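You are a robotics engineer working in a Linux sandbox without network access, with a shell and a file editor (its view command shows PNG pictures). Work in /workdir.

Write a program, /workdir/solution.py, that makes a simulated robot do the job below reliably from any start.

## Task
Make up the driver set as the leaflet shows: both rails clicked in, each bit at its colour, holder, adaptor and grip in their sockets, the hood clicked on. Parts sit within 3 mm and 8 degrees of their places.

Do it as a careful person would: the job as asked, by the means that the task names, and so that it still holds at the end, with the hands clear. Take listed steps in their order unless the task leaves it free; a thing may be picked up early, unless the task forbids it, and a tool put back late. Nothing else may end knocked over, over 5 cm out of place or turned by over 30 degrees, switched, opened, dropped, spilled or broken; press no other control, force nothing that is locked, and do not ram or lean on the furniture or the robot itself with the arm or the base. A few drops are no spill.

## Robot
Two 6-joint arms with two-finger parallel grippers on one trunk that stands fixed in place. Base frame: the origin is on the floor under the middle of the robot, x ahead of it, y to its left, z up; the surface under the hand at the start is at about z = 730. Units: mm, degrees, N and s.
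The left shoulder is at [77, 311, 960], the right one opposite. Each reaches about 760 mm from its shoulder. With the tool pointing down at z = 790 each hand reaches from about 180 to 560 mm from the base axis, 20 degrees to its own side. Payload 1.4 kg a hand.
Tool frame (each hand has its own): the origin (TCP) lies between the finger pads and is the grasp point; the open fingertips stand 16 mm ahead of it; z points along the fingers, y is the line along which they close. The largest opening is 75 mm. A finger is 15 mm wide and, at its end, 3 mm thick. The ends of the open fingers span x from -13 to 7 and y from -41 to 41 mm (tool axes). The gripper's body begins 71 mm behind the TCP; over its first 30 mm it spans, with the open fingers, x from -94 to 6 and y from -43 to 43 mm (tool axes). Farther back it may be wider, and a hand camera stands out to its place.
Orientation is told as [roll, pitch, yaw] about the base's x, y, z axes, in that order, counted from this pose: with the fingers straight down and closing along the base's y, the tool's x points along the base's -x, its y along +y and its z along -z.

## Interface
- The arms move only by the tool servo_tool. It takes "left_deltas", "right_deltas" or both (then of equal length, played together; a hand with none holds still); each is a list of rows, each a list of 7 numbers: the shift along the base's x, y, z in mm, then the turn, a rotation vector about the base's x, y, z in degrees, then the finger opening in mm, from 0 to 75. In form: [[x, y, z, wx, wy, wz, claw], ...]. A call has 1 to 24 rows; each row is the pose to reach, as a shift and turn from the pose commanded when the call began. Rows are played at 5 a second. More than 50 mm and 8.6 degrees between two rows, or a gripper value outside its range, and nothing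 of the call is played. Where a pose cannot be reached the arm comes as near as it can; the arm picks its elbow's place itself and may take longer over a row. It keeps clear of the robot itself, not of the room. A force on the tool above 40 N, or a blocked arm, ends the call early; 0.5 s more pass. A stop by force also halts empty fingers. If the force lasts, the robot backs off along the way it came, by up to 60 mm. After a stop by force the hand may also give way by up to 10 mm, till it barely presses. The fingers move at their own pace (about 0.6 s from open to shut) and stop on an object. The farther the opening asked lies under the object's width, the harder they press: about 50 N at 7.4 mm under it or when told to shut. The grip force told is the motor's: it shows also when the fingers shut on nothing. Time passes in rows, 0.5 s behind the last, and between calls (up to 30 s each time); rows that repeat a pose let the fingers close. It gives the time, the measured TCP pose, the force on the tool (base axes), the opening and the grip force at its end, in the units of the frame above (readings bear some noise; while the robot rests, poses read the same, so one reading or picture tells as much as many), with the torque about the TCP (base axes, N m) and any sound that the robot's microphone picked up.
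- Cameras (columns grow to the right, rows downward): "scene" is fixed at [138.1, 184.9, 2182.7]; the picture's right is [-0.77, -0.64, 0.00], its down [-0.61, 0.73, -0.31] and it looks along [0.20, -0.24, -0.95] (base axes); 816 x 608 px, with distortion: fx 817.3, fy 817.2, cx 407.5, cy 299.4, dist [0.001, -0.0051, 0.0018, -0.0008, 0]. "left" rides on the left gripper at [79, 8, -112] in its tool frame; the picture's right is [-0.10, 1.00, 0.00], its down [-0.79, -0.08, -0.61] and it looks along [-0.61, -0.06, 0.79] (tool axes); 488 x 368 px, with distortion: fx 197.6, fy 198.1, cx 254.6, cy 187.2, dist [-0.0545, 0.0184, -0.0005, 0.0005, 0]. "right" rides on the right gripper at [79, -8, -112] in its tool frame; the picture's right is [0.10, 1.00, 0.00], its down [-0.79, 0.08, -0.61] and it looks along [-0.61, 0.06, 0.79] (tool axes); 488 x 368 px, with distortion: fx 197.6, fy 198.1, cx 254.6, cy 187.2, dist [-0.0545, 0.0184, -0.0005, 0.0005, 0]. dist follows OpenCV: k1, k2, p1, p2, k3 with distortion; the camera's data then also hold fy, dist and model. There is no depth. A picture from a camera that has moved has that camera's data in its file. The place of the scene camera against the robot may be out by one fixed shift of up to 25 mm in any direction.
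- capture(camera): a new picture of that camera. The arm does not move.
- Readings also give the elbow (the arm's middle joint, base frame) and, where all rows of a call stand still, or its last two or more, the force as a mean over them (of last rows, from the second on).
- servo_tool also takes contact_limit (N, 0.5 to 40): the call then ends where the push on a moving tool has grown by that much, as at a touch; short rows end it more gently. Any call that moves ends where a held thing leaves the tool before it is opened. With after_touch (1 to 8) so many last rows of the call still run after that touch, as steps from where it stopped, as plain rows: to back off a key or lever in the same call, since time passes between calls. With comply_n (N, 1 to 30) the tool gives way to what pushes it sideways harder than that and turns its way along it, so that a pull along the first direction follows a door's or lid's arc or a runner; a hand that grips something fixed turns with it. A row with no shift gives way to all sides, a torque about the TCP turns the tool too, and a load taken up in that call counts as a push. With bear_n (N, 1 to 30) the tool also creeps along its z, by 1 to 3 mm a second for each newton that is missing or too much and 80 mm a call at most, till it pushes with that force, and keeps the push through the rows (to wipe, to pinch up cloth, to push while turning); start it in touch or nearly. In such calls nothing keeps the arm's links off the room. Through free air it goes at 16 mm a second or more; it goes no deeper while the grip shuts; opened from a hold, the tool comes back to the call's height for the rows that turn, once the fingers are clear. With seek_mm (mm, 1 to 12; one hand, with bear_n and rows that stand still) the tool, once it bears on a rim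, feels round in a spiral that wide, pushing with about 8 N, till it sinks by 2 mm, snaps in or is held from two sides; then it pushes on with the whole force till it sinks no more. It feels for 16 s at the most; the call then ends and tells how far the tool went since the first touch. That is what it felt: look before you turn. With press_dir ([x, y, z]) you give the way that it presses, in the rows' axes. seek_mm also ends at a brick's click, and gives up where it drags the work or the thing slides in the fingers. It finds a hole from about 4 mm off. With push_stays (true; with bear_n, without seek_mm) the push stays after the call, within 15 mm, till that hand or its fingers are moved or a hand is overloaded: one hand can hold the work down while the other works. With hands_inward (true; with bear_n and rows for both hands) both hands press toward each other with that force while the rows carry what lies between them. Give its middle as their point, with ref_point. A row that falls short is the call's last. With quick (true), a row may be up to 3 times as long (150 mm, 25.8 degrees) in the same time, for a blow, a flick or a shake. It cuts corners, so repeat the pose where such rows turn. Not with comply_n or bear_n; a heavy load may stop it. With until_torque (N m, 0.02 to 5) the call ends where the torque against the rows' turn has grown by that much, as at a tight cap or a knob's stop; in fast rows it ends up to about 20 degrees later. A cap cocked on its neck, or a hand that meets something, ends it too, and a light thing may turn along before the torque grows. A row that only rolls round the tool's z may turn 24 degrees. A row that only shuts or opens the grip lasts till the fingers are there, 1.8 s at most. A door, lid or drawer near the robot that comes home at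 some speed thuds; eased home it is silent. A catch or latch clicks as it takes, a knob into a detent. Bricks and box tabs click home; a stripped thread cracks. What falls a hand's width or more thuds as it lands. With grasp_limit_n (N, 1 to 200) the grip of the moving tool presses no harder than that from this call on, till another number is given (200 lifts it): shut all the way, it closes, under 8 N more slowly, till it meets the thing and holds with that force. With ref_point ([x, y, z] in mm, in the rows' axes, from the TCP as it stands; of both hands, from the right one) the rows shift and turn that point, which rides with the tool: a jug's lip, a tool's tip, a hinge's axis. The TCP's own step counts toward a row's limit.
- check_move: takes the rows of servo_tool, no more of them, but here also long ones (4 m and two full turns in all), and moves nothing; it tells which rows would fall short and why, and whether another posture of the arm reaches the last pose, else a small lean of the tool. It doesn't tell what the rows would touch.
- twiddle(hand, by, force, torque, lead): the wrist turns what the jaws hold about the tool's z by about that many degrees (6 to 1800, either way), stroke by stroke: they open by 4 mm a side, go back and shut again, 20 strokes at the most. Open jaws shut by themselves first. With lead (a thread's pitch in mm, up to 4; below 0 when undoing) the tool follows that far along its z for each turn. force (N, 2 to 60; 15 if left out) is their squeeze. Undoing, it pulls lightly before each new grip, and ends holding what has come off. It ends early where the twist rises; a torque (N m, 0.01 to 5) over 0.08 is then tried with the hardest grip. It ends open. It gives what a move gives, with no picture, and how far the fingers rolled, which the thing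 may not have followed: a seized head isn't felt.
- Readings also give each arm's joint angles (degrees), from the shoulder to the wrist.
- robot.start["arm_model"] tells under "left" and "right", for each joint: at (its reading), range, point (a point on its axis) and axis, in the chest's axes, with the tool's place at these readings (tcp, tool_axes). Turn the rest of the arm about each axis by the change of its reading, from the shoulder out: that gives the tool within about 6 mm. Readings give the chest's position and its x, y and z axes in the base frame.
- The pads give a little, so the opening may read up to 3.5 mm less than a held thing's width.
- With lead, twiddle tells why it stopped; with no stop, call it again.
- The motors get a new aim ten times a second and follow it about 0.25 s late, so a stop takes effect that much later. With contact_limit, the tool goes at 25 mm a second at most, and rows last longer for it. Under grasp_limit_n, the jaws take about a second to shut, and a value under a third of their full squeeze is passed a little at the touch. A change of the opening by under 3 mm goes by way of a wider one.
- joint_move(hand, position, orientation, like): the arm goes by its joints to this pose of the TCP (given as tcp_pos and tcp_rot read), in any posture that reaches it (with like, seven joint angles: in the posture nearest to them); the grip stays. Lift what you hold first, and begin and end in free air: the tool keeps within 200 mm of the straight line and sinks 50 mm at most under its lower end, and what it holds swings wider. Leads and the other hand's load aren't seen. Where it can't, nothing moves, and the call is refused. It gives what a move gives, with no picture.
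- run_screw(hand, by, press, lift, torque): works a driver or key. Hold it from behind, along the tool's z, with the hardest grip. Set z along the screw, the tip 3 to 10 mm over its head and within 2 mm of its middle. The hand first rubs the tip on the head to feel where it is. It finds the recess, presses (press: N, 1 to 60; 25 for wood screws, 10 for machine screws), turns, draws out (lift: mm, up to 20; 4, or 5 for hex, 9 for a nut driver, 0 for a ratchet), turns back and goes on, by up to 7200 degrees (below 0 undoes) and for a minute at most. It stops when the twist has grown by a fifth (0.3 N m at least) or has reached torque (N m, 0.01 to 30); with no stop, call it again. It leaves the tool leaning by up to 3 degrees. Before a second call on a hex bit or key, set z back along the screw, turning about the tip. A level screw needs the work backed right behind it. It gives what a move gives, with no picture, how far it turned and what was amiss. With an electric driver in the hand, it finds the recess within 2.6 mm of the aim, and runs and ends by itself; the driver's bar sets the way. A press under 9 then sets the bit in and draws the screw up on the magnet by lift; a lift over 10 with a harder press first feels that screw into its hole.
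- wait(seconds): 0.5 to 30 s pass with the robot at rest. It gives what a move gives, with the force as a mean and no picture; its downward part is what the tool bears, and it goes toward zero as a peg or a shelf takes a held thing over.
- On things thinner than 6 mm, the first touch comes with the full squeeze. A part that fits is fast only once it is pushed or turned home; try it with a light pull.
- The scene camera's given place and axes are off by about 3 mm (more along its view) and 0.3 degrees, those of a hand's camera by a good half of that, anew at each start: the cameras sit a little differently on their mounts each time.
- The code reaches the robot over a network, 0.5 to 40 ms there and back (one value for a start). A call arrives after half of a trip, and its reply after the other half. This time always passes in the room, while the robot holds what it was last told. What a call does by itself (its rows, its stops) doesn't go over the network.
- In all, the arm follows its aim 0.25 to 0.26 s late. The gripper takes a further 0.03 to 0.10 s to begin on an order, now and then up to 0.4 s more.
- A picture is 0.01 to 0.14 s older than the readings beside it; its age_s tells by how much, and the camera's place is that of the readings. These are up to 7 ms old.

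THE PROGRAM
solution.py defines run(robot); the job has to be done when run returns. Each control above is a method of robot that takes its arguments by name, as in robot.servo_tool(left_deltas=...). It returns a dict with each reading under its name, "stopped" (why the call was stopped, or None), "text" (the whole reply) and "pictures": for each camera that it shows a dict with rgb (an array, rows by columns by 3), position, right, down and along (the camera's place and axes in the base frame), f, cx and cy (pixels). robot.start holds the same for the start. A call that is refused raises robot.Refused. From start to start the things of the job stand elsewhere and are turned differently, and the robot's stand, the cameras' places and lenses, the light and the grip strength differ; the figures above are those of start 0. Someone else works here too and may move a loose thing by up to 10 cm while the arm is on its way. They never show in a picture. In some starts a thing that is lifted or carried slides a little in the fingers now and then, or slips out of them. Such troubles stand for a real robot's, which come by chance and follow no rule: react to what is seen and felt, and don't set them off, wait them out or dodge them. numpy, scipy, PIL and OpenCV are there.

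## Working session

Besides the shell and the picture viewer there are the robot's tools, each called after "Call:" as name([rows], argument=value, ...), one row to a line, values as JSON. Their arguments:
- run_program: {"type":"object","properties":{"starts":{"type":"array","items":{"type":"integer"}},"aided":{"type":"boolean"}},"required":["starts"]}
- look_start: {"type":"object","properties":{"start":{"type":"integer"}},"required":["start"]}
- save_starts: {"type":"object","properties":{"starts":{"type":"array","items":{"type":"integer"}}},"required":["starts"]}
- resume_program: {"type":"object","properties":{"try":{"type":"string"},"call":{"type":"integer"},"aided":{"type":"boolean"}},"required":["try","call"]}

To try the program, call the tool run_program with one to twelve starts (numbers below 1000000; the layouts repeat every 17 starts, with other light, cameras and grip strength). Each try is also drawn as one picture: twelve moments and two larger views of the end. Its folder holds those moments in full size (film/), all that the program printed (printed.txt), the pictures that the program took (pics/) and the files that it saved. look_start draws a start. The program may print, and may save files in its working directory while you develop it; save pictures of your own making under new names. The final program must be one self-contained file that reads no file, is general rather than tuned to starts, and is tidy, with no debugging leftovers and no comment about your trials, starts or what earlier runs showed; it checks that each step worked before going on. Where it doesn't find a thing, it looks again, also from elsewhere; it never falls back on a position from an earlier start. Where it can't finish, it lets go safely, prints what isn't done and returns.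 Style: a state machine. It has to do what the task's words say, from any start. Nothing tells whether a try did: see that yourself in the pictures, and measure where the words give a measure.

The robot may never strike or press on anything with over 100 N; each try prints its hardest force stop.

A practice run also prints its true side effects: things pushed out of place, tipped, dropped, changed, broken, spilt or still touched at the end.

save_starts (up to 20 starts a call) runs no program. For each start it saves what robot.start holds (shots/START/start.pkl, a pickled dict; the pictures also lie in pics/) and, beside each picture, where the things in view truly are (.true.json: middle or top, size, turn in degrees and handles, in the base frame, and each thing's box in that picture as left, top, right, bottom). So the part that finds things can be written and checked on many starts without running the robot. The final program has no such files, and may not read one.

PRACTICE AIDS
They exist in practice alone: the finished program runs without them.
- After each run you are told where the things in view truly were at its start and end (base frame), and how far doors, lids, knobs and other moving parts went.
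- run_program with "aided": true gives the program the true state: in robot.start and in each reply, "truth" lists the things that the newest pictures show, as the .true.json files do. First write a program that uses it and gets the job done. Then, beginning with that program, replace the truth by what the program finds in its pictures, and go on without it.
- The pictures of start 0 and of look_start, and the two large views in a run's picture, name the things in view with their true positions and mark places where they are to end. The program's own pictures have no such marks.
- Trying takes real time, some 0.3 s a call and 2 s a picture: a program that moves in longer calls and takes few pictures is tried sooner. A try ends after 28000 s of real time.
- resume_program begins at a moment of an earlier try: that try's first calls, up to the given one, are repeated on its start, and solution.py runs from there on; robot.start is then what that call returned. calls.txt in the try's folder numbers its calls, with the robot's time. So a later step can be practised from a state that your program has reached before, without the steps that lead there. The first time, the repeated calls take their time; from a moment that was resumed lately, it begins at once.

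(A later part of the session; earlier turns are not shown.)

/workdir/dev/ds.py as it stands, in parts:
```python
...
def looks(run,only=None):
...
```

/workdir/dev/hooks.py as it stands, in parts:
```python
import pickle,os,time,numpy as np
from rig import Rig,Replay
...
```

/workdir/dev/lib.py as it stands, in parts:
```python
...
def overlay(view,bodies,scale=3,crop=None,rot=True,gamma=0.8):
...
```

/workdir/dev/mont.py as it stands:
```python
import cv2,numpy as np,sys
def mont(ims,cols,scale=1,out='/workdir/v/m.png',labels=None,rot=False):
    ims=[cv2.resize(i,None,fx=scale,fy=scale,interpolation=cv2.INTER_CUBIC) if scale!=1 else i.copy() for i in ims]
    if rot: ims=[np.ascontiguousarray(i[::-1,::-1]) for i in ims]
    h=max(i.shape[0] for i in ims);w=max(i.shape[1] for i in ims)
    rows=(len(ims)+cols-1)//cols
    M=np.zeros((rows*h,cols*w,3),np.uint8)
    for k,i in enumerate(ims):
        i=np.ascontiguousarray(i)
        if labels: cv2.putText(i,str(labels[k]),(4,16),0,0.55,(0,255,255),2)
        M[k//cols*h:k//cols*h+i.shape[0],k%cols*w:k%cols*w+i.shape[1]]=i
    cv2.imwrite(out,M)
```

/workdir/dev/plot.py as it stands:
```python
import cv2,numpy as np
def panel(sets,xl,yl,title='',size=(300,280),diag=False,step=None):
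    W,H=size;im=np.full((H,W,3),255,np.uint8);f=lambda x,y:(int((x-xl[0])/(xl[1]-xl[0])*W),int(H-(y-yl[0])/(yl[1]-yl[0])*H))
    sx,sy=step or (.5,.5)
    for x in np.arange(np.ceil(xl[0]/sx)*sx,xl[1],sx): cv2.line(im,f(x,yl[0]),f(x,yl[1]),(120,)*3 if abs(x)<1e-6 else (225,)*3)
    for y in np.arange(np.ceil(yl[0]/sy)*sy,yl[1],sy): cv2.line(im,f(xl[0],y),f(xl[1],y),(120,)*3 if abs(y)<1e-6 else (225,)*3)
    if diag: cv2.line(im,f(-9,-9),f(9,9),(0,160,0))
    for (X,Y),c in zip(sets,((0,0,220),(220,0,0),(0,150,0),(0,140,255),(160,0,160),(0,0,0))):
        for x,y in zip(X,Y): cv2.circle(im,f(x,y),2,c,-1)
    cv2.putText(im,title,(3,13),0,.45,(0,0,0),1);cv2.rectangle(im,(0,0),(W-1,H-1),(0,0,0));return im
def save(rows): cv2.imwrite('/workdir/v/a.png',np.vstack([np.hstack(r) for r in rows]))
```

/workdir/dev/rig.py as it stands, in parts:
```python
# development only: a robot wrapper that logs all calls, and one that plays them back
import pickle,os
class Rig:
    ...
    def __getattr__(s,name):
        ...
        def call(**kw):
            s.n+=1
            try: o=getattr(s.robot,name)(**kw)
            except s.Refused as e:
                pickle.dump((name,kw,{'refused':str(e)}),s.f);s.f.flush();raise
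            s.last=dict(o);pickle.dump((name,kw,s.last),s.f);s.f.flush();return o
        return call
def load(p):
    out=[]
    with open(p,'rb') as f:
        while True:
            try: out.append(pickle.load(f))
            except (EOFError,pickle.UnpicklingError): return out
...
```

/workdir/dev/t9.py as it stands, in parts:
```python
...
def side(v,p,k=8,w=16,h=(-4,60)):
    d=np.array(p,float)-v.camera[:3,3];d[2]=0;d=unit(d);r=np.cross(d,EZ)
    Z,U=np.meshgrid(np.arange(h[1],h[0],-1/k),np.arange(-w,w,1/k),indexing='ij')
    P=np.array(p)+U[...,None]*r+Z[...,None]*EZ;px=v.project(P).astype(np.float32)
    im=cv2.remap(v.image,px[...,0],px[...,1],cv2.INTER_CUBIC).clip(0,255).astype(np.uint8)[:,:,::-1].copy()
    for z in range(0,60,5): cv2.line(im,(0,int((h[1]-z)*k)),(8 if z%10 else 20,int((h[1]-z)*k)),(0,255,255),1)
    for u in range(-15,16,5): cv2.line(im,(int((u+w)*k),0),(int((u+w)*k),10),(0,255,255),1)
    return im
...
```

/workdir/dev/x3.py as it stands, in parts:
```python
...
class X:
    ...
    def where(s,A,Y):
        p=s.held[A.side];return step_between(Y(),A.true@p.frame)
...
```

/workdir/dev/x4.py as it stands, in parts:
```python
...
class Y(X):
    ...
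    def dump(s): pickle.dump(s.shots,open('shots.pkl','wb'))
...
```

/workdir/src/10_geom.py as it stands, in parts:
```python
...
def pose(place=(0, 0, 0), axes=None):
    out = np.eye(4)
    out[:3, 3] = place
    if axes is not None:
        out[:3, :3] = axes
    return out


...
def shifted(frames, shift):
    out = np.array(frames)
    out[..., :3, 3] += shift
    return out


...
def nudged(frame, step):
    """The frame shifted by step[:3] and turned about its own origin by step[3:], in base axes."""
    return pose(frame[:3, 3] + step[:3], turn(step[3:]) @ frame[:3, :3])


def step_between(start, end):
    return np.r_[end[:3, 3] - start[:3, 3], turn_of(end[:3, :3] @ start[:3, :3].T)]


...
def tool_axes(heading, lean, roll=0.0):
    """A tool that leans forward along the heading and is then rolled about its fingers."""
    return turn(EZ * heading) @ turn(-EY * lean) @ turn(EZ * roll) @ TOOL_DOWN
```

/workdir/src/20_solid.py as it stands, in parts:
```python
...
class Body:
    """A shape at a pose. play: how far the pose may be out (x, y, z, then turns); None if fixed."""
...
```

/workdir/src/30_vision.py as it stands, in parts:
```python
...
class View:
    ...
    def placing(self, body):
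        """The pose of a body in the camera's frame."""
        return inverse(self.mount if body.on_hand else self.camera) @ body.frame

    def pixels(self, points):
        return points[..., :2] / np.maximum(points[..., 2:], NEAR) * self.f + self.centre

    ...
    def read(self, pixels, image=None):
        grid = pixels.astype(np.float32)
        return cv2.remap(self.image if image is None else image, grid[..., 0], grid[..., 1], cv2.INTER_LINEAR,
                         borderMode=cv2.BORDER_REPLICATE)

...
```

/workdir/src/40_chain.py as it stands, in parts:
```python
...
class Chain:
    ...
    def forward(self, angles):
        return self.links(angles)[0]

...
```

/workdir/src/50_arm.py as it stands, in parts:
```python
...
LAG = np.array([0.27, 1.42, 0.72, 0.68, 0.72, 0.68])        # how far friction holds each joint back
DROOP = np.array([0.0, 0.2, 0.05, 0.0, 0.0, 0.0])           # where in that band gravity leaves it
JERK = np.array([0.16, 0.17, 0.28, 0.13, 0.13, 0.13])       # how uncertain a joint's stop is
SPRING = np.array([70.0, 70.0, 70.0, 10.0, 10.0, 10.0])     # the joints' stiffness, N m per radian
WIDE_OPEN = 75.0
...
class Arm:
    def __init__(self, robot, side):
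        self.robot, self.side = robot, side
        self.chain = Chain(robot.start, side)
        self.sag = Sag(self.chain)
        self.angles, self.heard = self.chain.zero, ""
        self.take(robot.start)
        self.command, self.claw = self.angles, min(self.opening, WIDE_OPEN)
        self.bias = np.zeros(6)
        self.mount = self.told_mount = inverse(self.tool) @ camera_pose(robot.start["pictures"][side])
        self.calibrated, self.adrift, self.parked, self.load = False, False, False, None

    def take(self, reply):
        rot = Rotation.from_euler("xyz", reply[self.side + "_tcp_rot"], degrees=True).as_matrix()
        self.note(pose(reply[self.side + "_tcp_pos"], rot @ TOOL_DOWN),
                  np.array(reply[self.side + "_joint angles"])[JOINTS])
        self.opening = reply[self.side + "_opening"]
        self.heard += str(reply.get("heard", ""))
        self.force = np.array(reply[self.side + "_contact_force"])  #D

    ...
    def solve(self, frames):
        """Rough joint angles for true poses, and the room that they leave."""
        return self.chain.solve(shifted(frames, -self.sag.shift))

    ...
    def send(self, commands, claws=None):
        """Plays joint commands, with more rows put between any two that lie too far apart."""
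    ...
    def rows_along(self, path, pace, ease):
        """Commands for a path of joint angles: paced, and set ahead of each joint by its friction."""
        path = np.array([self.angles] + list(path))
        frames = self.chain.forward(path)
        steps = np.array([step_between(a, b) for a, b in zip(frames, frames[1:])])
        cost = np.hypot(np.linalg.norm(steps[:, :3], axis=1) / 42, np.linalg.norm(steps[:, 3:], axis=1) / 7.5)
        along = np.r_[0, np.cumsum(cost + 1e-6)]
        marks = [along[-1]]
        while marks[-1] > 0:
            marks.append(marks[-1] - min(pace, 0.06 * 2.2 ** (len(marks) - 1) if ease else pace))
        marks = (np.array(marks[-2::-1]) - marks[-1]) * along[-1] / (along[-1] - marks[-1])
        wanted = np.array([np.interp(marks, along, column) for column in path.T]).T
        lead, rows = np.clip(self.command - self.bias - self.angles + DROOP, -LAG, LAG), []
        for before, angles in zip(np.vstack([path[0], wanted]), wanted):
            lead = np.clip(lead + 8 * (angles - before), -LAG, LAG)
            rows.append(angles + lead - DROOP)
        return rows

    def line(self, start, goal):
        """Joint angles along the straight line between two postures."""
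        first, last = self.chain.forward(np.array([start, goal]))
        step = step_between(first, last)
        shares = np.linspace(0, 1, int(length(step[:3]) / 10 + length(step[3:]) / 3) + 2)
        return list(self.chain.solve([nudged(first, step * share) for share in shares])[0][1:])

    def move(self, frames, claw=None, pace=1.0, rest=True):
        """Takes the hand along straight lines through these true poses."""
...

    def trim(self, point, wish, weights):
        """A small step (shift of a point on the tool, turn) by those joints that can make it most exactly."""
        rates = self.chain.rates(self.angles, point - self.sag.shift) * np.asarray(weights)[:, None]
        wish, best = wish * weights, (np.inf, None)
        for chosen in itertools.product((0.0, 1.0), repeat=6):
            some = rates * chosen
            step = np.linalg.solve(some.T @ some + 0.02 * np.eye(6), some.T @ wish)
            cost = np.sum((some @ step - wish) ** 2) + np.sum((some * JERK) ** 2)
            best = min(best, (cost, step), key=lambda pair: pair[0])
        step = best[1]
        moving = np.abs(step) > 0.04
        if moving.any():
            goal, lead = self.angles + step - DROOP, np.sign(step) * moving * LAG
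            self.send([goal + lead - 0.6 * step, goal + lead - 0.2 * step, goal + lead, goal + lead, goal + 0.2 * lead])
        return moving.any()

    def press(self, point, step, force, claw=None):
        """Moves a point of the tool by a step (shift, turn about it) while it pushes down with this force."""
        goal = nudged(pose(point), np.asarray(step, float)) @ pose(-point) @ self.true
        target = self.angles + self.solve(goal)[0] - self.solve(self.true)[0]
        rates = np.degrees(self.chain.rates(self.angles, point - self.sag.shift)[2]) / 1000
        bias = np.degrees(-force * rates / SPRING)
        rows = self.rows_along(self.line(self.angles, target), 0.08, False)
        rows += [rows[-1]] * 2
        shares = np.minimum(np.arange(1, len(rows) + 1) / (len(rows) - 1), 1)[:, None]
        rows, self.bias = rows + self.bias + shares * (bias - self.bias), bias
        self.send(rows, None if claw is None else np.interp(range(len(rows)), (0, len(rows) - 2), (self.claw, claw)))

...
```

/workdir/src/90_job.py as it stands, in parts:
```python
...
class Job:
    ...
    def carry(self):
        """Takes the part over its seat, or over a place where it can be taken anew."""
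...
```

View /workdir/v/a.png

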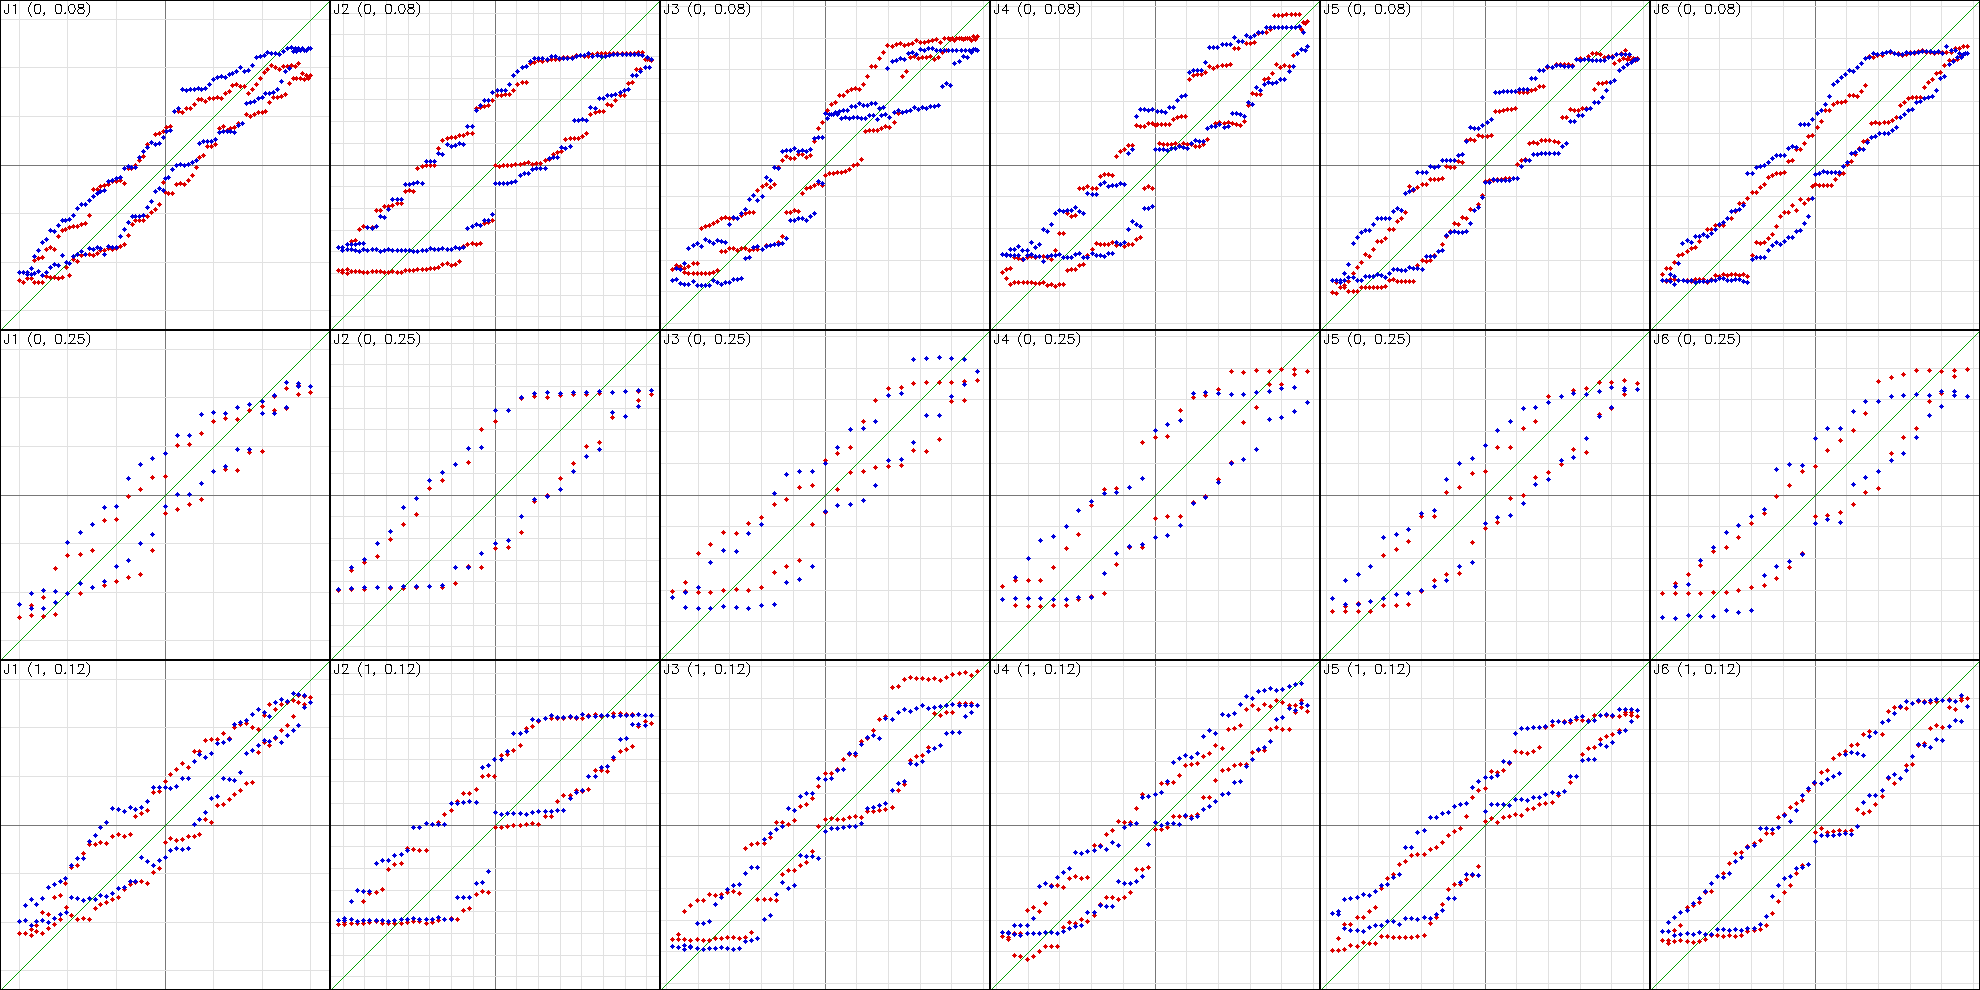

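```bash
cd /workdir && cat > solution.py <<'E'
import sys;sys.path.insert(0,'/workdir/dev')
from lib import *
def run(robot):
    arms=[Arm(robot,'left'),Arm(robot,'right')];D=[];rng=np.random.default_rng(0)
    def both(cmds,tag,amp):
        kw={};q0=[A.angles.copy() for A in arms]
        for A,c in zip(arms,cmds):
            aim=A.chain.forward(A.command);kw[A.side+'_deltas']=[step_between(aim,A.chain.forward(x)).tolist()+[A.claw] for x in c];A.command=np.array(c[-1])
        o=robot.servo_tool(**kw)
        for A in arms: A.take(o)
        D.append((tag,o['t'],amp,q0,[A.angles.copy() for A in arms],[np.array(c) for c in cmds],o['stopped']))
    for A,s in zip(arms,(1,-1)): A.move([pose((470,s*200,880),tool_axes(-s*10,20))])
    home=[A.angles.copy() for A in arms]
    for tag,shape in (('p1',[1,0]),('p2',[1,1,0]),('kick',None)):
        for k in range(110):
            amps=[]
            for A,h in zip(arms,home):
                sg=np.where(rng.random(6)<1/(1+np.exp((A.angles-h)/.7)),1,-1)
                on=np.array([rng.random()<.5,rng.random()<.35,rng.random()<.35,rng.random()<.7,rng.random()<.7,rng.random()<.7])
                amps.append(sg*on*(LAG+rng.uniform(-.1,1.1 if tag=='p1' else .8,6)))
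            if shape: both([[A.angles-DROOP+a*w for w in shape] for A,a in zip(arms,amps)],tag,amps)
            else: both([[A.angles-DROOP+x for x in (-np.sign(a)*(LAG+.7),a,a,a,a-np.sign(a)*LAG)] for A,a in zip(arms,amps)],tag,amps)
    pickle.dump(D,open('D.pkl','wb'))
E
cat > dev/t25.py <<'E'
from lib import *
from plot import *
D=pickle.load(open('/workdir/runs/%s/D.pkl'%sys.argv[1],'rb'));R=[]
for tag in dict.fromkeys(x[0] for x in D):
    d=[x for x in D if x[0]==tag];row=[]
    for j in range(6):
        S=[]
        for a in(0,1):
            c=np.array([x[2][a][j] for x in d]);q=np.array([x[4][a][j]-x[3][a][j] for x in d]);S.append((c-np.sign(c)*(LAG[j]-.2),q))
        row.append(panel(S,(-1.4,1.4),(-1.4,1.4),'J%d %s'%(j+1,tag),size=(330,330),diag=True,step=(.2,.2)))
    R.append(row)
save(R)
E
```

```text
(no output)
```

Call:
run_program(starts=[0], aided=true)

```text
start 0: the program ran to its end; ended at 405 s after 332 calls; force stops 0; side effects: none; picture: runs/018_start0/film.png
truly, at the start (base frame, mm): red collar bit middle [560.0, 130.0, 765.0], turned -90.0 degrees; orange collar bit middle [500.0, 90.0, 765.0], turned -90.0 degrees; yellow collar bit middle [560.0, 50.0, 765.0], turned -90.0 degrees; green collar bit middle [500.0, 170.0, 765.0], turned -90.0 degrees; blue collar bit middle [500.0, 50.0, 765.0], turned -90.0 degrees; purple collar bit middle [560.0, 90.0, 765.0], turned -90.0 degrees; pink collar bit middle [500.0, 130.0, 765.0], turned -90.0 degrees; white collar bit middle [560.0, 170.0, 765.0], turned -90.0 degrees; silver bit holder middle [485.0, -365.0, 767.0], turned -90.0 degrees; gold socket adaptor middle [499.0, -265.0, 762.0], turned 141.0 degrees; stubby grip middle [502.0, -405.0, 765.0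], turned -43.0 degrees; bit rail middle [679.0, -61.0, 747.0], turned 165.0 degrees; bit rail middle [694.0, -204.0, 747.0], turned 148.0 degrees; clear hood middle [657.0, -386.0, 770.0], turned -97.0 degrees; blue plug middle [508.0, 572.0, 736.0], turned -90.0 degrees; slip printer middle [675.0, 640.0, 794.0], turned -90.0 degrees
truly, at the end (base frame, mm): red collar bit middle [560.0, 130.0, 765.0], turned -90.0 degrees; orange collar bit middle [500.0, 90.0, 765.0], turned -90.0 degrees; yellow collar bit middle [560.0, 50.0, 765.0], turned -90.0 degrees; green collar bit middle [500.0, 170.0, 765.0], turned -90.0 degrees; blue collar bit middle [500.0, 50.0, 765.0], turned -90.0 degrees; purple collar bit middle [560.0, 90.0, 765.0], turned -90.0 degrees; pink collar bit middle [500.0, 130.0, 765.0], turned -90.0 degrees; white collar bit middle [560.0, 170.0, 765.0], turned -90.0 degrees; silver bit holder middle [485.0, -365.0, 767.0], turned -90.0 degrees; gold socket adaptor middle [499.0, -265.0, 762.0], turned 141.0 degrees; stubby grip middle [502.0, -405.0, 765.0], turned -43.0 degrees; bit rail middle [679.0, -61.0, 747.0], turned 165.0 degrees; bit rail middle [694.0, -204.0, 747.0], turned 148.0 degrees; clear hood middle [657.0, -386.0, 770.0], turned -97.0 degrees; driver case middle [520.0, -130.0, 749.0], turned -90.0 degrees; driver set board middle [560.0, -130.0, 742.0], turned -90.0 degrees
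```

```bash
cd /workdir/dev && python3 t25.py 018_start0
```

```text
(no output)
```

View /workdir/v/a.png

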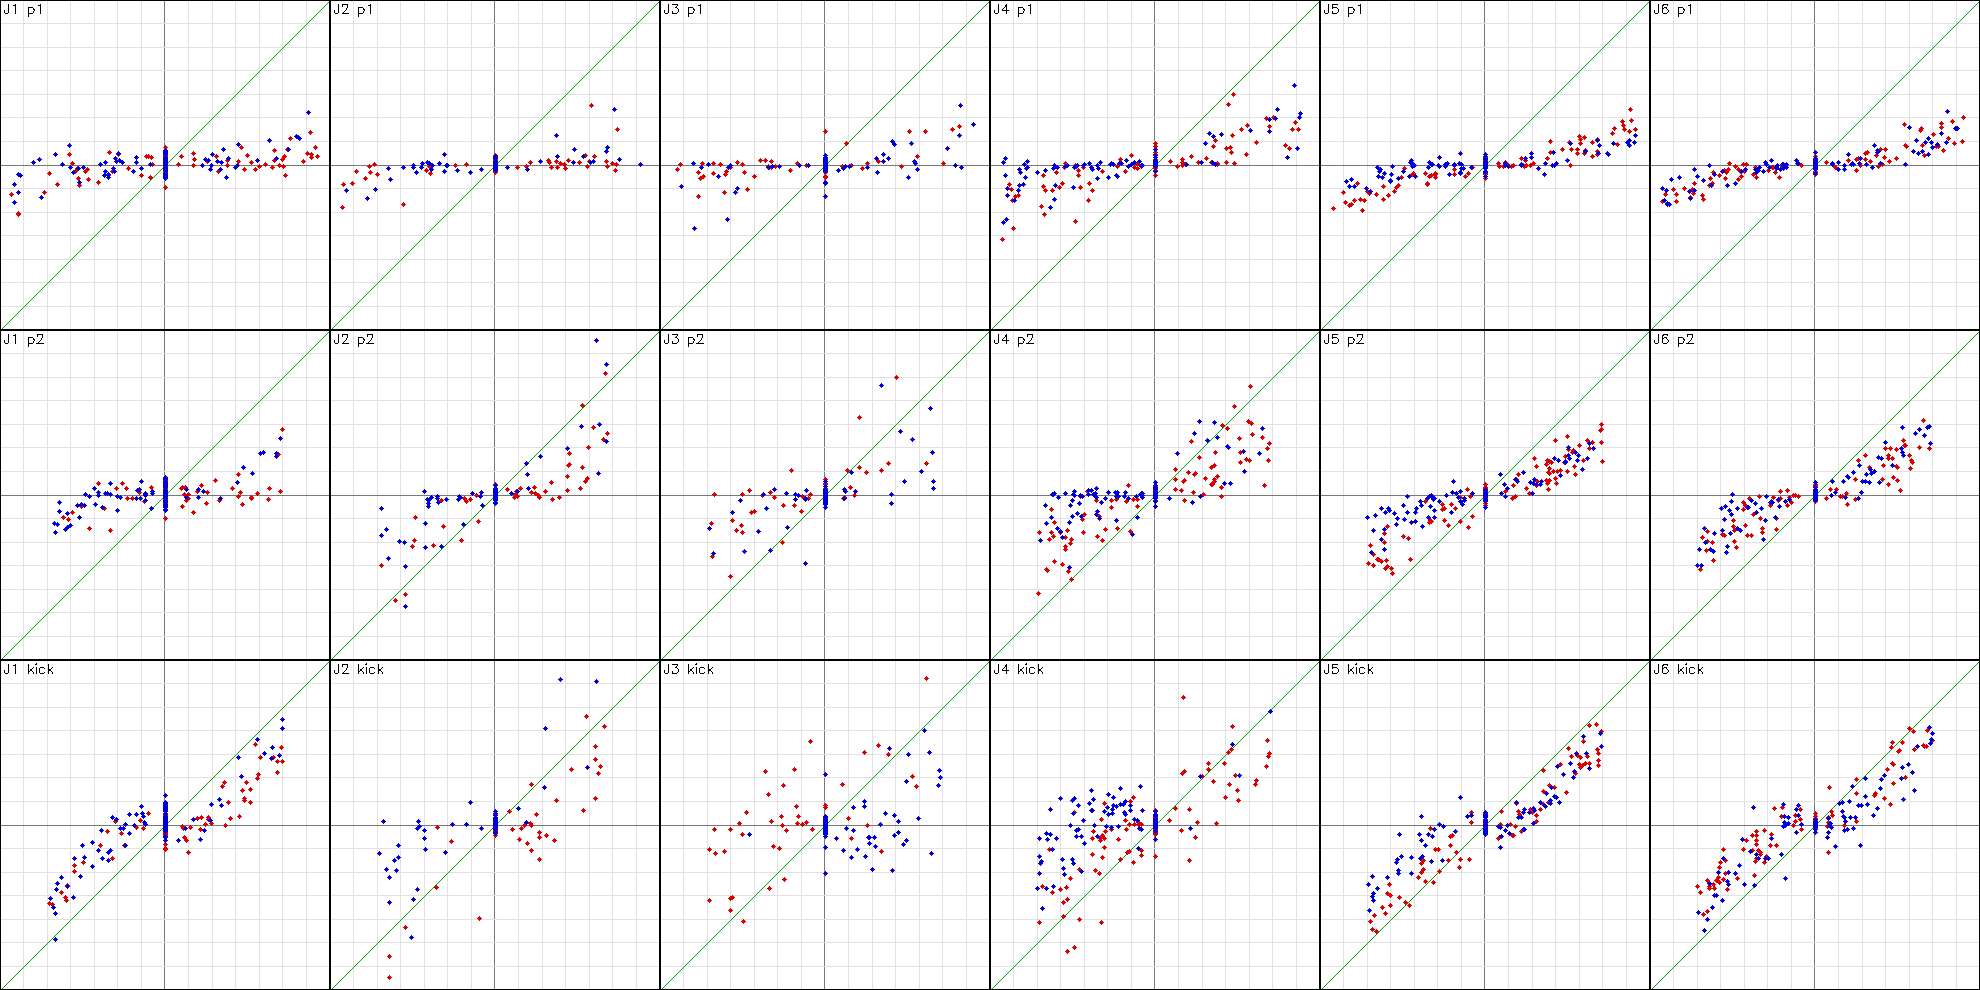

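```bash
cd /workdir && cp -r src src_v016 && python3 - <<'E'
import re
p='/workdir/src/50_arm.py';s=open(p).read()
s=s.replace('''JERK = np.array([0.16, 0.17, 0.28, 0.13, 0.13, 0.13])       # how uncertain a joint's stop is
''','''TRAIL = np.array([0.0, 0.0, 0.0, 0.5, 0.5, 0.5])            # by how many rows the wrist is later than the arm
STICTION = np.array([0.5, 0.6, 0.35, 0.2, 0.1, 0.1])        # what a tap needs beyond the lag to move a joint
TAP_GAIN = np.array([2.0, 1.5, 2.0, 2.5, 3.3, 3.3])         # and beyond that for each degree of the step
JERK = np.array([0.11, 0.15, 0.2, 0.08, 0.05, 0.05])        # how uncertain that step is
''')
s=s.replace('''        self.bias = np.zeros(6)
        self.mount''','''        self.bias, self.stickier = np.zeros(6), np.zeros((3, 6))
        self.mount''')
old=s[s.index("        lead, rows = np.clip(self.command"):s.index("    def line(self")]
s=s.replace(old,'''        lead, rows = np.clip(self.command - self.bias - self.angles + DROOP, -LAG, LAG), []
        for before, angles, after in zip(np.vstack([path[0], wanted]), wanted, np.vstack([wanted[1:], wanted[-1]])):
            lead = np.clip(lead + 8 * (angles - before), -LAG, LAG)
            rows.append(angles + lead - DROOP + TRAIL * (after - angles))
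        return rows

''')
old=s[s.index("    def trim(self"):s.index("    def press(self")]
s=s.replace(old,'''    def tap(self, step):
        """Turns joints by small steps: a short jolt frees each, and for a longer step a pull follows it."""
        way, size, start = np.sign(step).astype(int), np.abs(step), self.angles
        lag = LAG + self.stickier[way, range(6)]
        rest = np.where(way, start + step - DROOP, self.command)
        jolt = np.where(way, start - DROOP + way * (lag + STICTION + TAP_GAIN * np.minimum(size, 0.35)), rest)
        pull = rest + way * lag * (size > 0.45)
        self.send([jolt] + [pull, pull] * int(size.max() > 0.45) + [rest])
        short = np.clip(size - way * (self.angles - start), -0.3, 0.3)
        self.stickier[way, range(6)] = np.clip(lag - LAG + short, -0.6, 0.9)

    def trim(self, point, wish, weights, near):
        """Makes a small step (shift of a point on the tool, turn) by those joints that can make it most exactly."""
        rates, start = weights @ self.chain.rates(self.angles, point - self.sag.shift), self.angles
        for _ in range(8):
            left, best = weights @ wish - rates @ (self.angles - start), (np.inf, None)
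            for chosen in itertools.product((0.0, 1.0), repeat=6):
                some = rates * chosen
                step = np.linalg.solve(some.T @ some + 0.02 * np.eye(6), some.T @ left)
                cost = np.sum((some @ step - left) ** 2) + np.sum((some * JERK) ** 2)
                best = min(best, (cost, step * (np.abs(step) > 0.03)), key=lambda pair: pair[0])
            if left @ left - best[0] < near ** 2:
                break
            self.tap(best[1])

''')
open(p,'w').write(s)
p='/workdir/dev/rig.py';s=open(p).read()
s=s.replace("import pickle,os","import pickle,os,time").replace("            s.n+=1\n            try: o=getattr","            s.n+=1;t0=time.time()\n            try: o=getattr").replace("s.last=dict(o);pickle","s.last=dict(o);s.last['real']=time.time()-t0;pickle")
open(p,'w').write(s)
E
cat > solution.py <<'E'
import sys;sys.path.insert(0,'/workdir/dev')
from lib import *
from rig import Rig
def run(robot):
    robot=Rig(robot);arms=[Arm(robot,'left'),Arm(robot,'right')];rng=np.random.default_rng(0);out=open('out.txt','w');T_=[]
    tap=Arm.tap
    def spy(s,step):
        q=s.angles;st=s.stickier.copy();tap(s,step);T_.append((s.side,step,s.angles-q,st))
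    Arm.tap=spy
    for A,s in zip(arms,(1,-1)):
        for k in range(14):
            T=pose((rng.uniform(420,520),s*rng.uniform(-20,200),900),tool_axes(-s*rng.uniform(0,40),rng.uniform(10,30)))
            A.move([shifted(T,25*EZ)],rest=False);A.move([T],pace=.15);e0=step_between(T,A.true)
            G=nudged(T,rng.normal(0,1,6)*[.7,.7,.7,.2,.2,.2]);pt=np.array([10,0,30.])
            def wish():
                w=step_between(A.true,G);w[:3]=carry(G,pt)-carry(A.true,pt);return w
            d=A.chain.rates(A.angles,carry(A.true,pt))[:3,1];W=np.diag([1,1,.2,.25,.25,.12]);W[:2,2]=-d[:2]/d[2]
            n=robot.n;w0=W@wish();A.trim(carry(A.true,pt),wish(),W,.2);n=robot.n-n;w1=W@wish();p=carry(A.true,pt)
            A.tap(np.array([0,-5/d[2],0,0,0,0]));w2=W@wish()
            print(A.side[0],'e0',e0,'w0',w0[:3],n,'w1',w1,'dip',w2[:2],'%.1f'%(carry(A.true,pt)-p)[2],file=out,flush=True)
        print(A.stickier,file=out,flush=True)
        A.move([pose((330,s*400,950),tool_axes(0,0))])
    pickle.dump(T_,open('T.pkl','wb'))
E
```

```text
(no output)
```

Call:
run_program(starts=[3], aided=true)

```text
start 3: the program ran to its end; ended at 278 s after 197 calls; force stops 0; side effects: none; picture: runs/019_start3/film.png
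truly, at the start (base frame, mm): red collar bit middle [510.0, 130.0, 765.0], turned -90.0 degrees; orange collar bit middle [450.0, 90.0, 765.0], turned -90.0 degrees; yellow collar bit middle [510.0, 50.0, 765.0], turned -90.0 degrees; green collar bit middle [450.0, 170.0, 765.0], turned -90.0 degrees; blue collar bit middle [450.0, 50.0, 765.0], turned -90.0 degrees; purple collar bit middle [510.0, 90.0, 765.0], turned -90.0 degrees; pink collar bit middle [450.0, 130.0, 765.0], turned -90.0 degrees; white collar bit middle [510.0, 170.0, 765.0], turned -90.0 degrees; silver bit holder middle [435.0, -365.0, 767.0], turned -90.0 degrees; gold socket adaptor middle [400.0, -343.0, 762.0], turned 88.0 degrees; stubby grip middle [394.0, -467.0, 765.0], turned 48.0 degrees; bit rail middle [573.0, -48.0, 747.0], turned -105.0 degrees; bit rail middle [627.0, -194.0, 747.0], turned -168.0 degrees; clear hood middle [578.0, -400.0, 770.0], turned 150.0 degrees; driver case middle [470.0, -130.0, 749.0], turned -90.0 degrees; driver set board middle [510.0, -130.0, 742.0], turned -90.0 degrees
truly, at the end (base frame, mm): red collar bit middle [510.0, 130.0, 765.0], turned -90.0 degrees; orange collar bit middle [450.0, 90.0, 765.0], turned -90.0 degrees; yellow collar bit middle [510.0, 50.0, 765.0], turned -90.0 degrees; green collar bit middle [450.0, 170.0, 765.0], turned -90.0 degrees; blue collar bit middle [450.0, 50.0, 765.0], turned -90.0 degrees; purple collar bit middle [510.0, 90.0, 765.0], turned -90.0 degrees; pink collar bit middle [450.0, 130.0, 765.0], turned -90.0 degrees; white collar bit middle [510.0, 170.0, 765.0], turned -90.0 degrees; silver bit holder middle [435.0, -365.0, 767.0], turned -90.0 degrees; gold socket adaptor middle [400.0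, -343.0, 762.0], turned 88.0 degrees; stubby grip middle [394.0, -467.0, 765.0], turned 48.0 degrees; bit rail middle [573.0, -48.0, 747.0], turned -105.0 degrees; bit rail middle [627.0, -194.0, 747.0], turned -168.0 degrees; clear hood middle [578.0, -400.0, 770.0], turned 150.0 degrees; driver case middle [470.0, -130.0, 749.0], turned -90.0 degrees; driver set board middle [510.0, -130.0, 742.0], turned -90.0 degrees
```

```bash
cd /workdir/dev && sed -E 's/  +/ /g; s/([ [-])0\.([0-9])/\1.\2/g' ../runs/019_start3/out.txt; cat > t26.py <<'E'
from lib import *
from rig import load
C=load(f'/workdir/runs/{sys.argv[1]}/calls.pkl')
X=np.array([(1,b[2]['t']-a[2]['t'],b[2]['real']) for a,b in zip(C,C[1:]) if b[0]=='servo_tool' and 't' in a[2]]);print(len(X),X.sum(0),np.linalg.lstsq(X[:,:2],X[:,2],rcond=None)[0])
P=[c[2]['real'] for c in C if c[0]=='capture'];print(len(P),np.sum(P))
E
python3 t26.py 019_start3
```

```text
l e0 [-.09 -.16 -2.3 .1 -.04 -.04] w0 [-.77 .8 .64] 8 w1 [-2.36 .93 -1.54 .26 .36 -.09] dip [-4.42 1.58] 8.6
l e0 [-33.78 24.69 -22.1 .94 1.41 .11] w0 [ 29.48 -22.76 4.32] 8 w1 [ 28.69 -20.74 1.41 .1 .01 .07] dip [ 30.04 -21.97] -12.5
l e0 [-.71 1.04 .69 .2 -.11 .31] w0 [ 1.52 -1.35 -.24] 4 w1 [-.15 .16 .11 -.06 .06 .03] dip [ .02 -.12] -10.4
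l e0 [ 1.06 1.42 2. .03 -.05 .47] w0 [-.62 -1.44 -.49] 2 w1 [ .12 .03 .09 .03 -.04 0. ] dip [.44 .27] -4.9
l e0 [-1.06 .99 -2.91 .16 .28 .08] w0 [ .51 -.67 .79] 7 w1 [ .04 -.12 .11 .15 .13 .01] dip [-.93 .07] -10.3
l e0 [-7.6 4.82 -4.8 .18 .41 -.14] w0 [ 6.18 -4.04 1.01] 8 w1 [-2.15 .98 .2 .35 .3 .08] dip [-2.75 1.84] -10.4
l e0 [-.74 1.22 .8 -.07 -.04 .08] w0 [ .83 -1.2 .06] 6 w1 [.04 .2 .02 .08 .1 .07] dip [-.14 -.37] -9.7
l e0 [-1.41 .71 -.6 -.01 .25 -.3 ] w0 [ 2.8 -1.46 .03] 4 w1 [ .04 .13 -.14 .2 .08 -.03] dip [-.01 .2 ] -4.8
l e0 [-1.23 .82 -.39 .04 .11 .2 ] w0 [ .32 -.19 .16] 0 w1 [ .32 -.19 .16 .06 -.06 .02] dip [.22 .2 ] -3.4
l e0 [-1.46 -.81 -.91 .05 .3 -.02] w0 [1.67 1.51 .22] 2 w1 [-.09 -.07 .17 -.11 -.05 -.06] dip [-.08 -.02] -7.5
l e0 [-.19 .01 .61 .05 -.11 .29] w0 [ 1.2 -.94 -.22] 8 w1 [ .27 -.95 0. .03 -.09 0. ] dip [ .44 -.47] -2.5
l e0 [-1.83 1.79 1.3 -.02 .14 0. ] w0 [ 2.34 -2.26 -.06] 8 w1 [-4.13 2.46 -1.65 .38 .46 .02] dip [-3.11 2.41] -5.4
l e0 [-.69 .79 -.41 -.1 .05 .35] w0 [ .8 -1.27 -.12] 1 w1 [ .2 -.16 -.22 .1 -0. -.15] dip [-.79 .31] -10.3
l e0 [-1.65 1.14 .7 .16 -.21 -.05] w0 [ 1.74 -.32 .06] 3 w1 [-.22 -.07 -.09 .01 .06 .11] dip [-.34 -.1 ] -8.2
[[ 0. 0. 0. 0. 0. 0. ]
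 [ 0. -0. 0. .38 -.22 -.07]
 [ 0. -.6 .9 -.48 -.21 -.22]]
r e0 [-.74 -.07 -.49 .05 .28 .24] w0 [ 1.37 -.11 -.17] 6 w1 [ .25 .27 -.19 -.01 -.06 -.11] dip [.46 .37] -5.6
r e0 [-.56 -.76 -.4 -.16 .12 -.38] w0 [ .65 -.28 .13] 3 w1 [ .02 .15 .11 .06 -.06 -.06] dip [ .69 -.46] -6.6
r e0 [-1.37 .84 -.71 .08 .03 -.03] w0 [ 2.33 -1.14 .16] 3 w1 [-.19 -.09 -.06 -.01 .22 .08] dip [-.2 .02] -2.6
r e0 [-1.27 1.1 -2.29 .04 .31 .2 ] w0 [ 1.79 -1.23 .26] 3 w1 [-.19 -.11 .16 .04 -.11 .22] dip [ .11 -.3 ] -7.9
r e0 [ 1.39 -.98 .71 -.15 -.28 -.35] w0 [-1.69 1.66 -.21] 5 w1 [-.12 -.05 -.19 -.03 0. .16] dip [-.26 .71] -4.4
r e0 [ .29 .62 -.7 -.07 -.08 -.01] w0 [-.42 .51 -.04] 6 w1 [ .01 -.17 -0. -.05 -.03 .14] dip [ .39 -.75] -6.5
r e0 [-.12 .79 -.6 -.36 .22 -.14] w0 [ .69 -1.1 .15] 2 w1 [-.26 .12 .17 .05 -.04 .13] dip [-.3 .49] -3.7
r e0 [-.72 .67 -1.9 0. .36 .04] w0 [ .43 -.42 .39] 1 w1 [-.03 -0. -.06 .02 -.01 -.01] dip [-.05 -.06] -5.1
r e0 [ .19 .43 -1.1 -.06 .13 .06] w0 [-.74 .36 .36] 2 w1 [ .04 .05 .18 0. -.06 -.19] dip [.03 .2 ] -2.8
r e0 [-.69 -.92 -1.2 -.08 .14 .19] w0 [ .24 .02 -.01] 0 w1 [ .24 .02 -.01 -.03 -.19 -.05] dip [ .36 -.19] -4.5
r e0 [ .92 -.68 .01 -0. -.12 -.03] w0 [ .33 1.14 -.06] 4 w1 [ .04 -.07 -.07 .06 .04 .1 ] dip [ .03 -.14] -3.2
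r e0 [-.39 1.15 -2.1 .18 .08 -.08] w0 [ .72 -.72 .33] 4 w1 [-.13 .09 .2 -.01 .02 .14] dip [.07 .04] -5.7
r e0 [-.25 .6 .5 .02 .01 -.09] w0 [ .59 0. -.19] 2 w1 [ .12 .03 -.17 -.04 -.05 .14] dip [.06 .1 ] -3.6
r e0 [-.59 -.37 -1. .07 -.01 .19] w0 [-.16 .19 .21] 1 w1 [-.15 -.05 .21 -.08 -.07 .04] dip [-.13 -.11] -4.5
[[ 0. 0. 0. 0. 0. 0. ]
 [ 0. -.19 0. -.29 -.38 -.21]
 [ 0. -.14 0. -.07 -.22 .04]]
197 [197.   278.2  210.83] [0.24 0.59]
0 0.0
```

```bash
cd /workdir/dev && cat > t27.py <<'E'
from ds import *
ims=[];L=[]
for run in sys.argv[1:]:
    seen={}
    for s,v,B,K,T in looks(run):
        h=[(p,k) for p,k in zip(s['parts'],K) if p[2]]
        if not h or h[0][0][0] in('rail','hood'): continue
        n=h[0][0][0];seen.setdefault(n,[]).append((s,v,B,K,h[0][1]))
    for n,l in seen.items():
        for s,v,B,K,k in (l[0],l[min(2,len(l)-1)]):
            c=v.pixels(carry(v.placing(k),(0,0,24)));crop=(c[0]-20,c[1]-38,c[0]+20,c[1]+38)
            ims.append(cv2.resize(overlay(v,[Body(BOARD,pose((0,0,-1e4)))],4,crop),(160,304)));L.append(s['n'])
mont(ims,12,1,'/workdir/v/a.png',L)
E
python3 t27.py 016_start1 016_start0 016_start9
```

```text
(no output)
```

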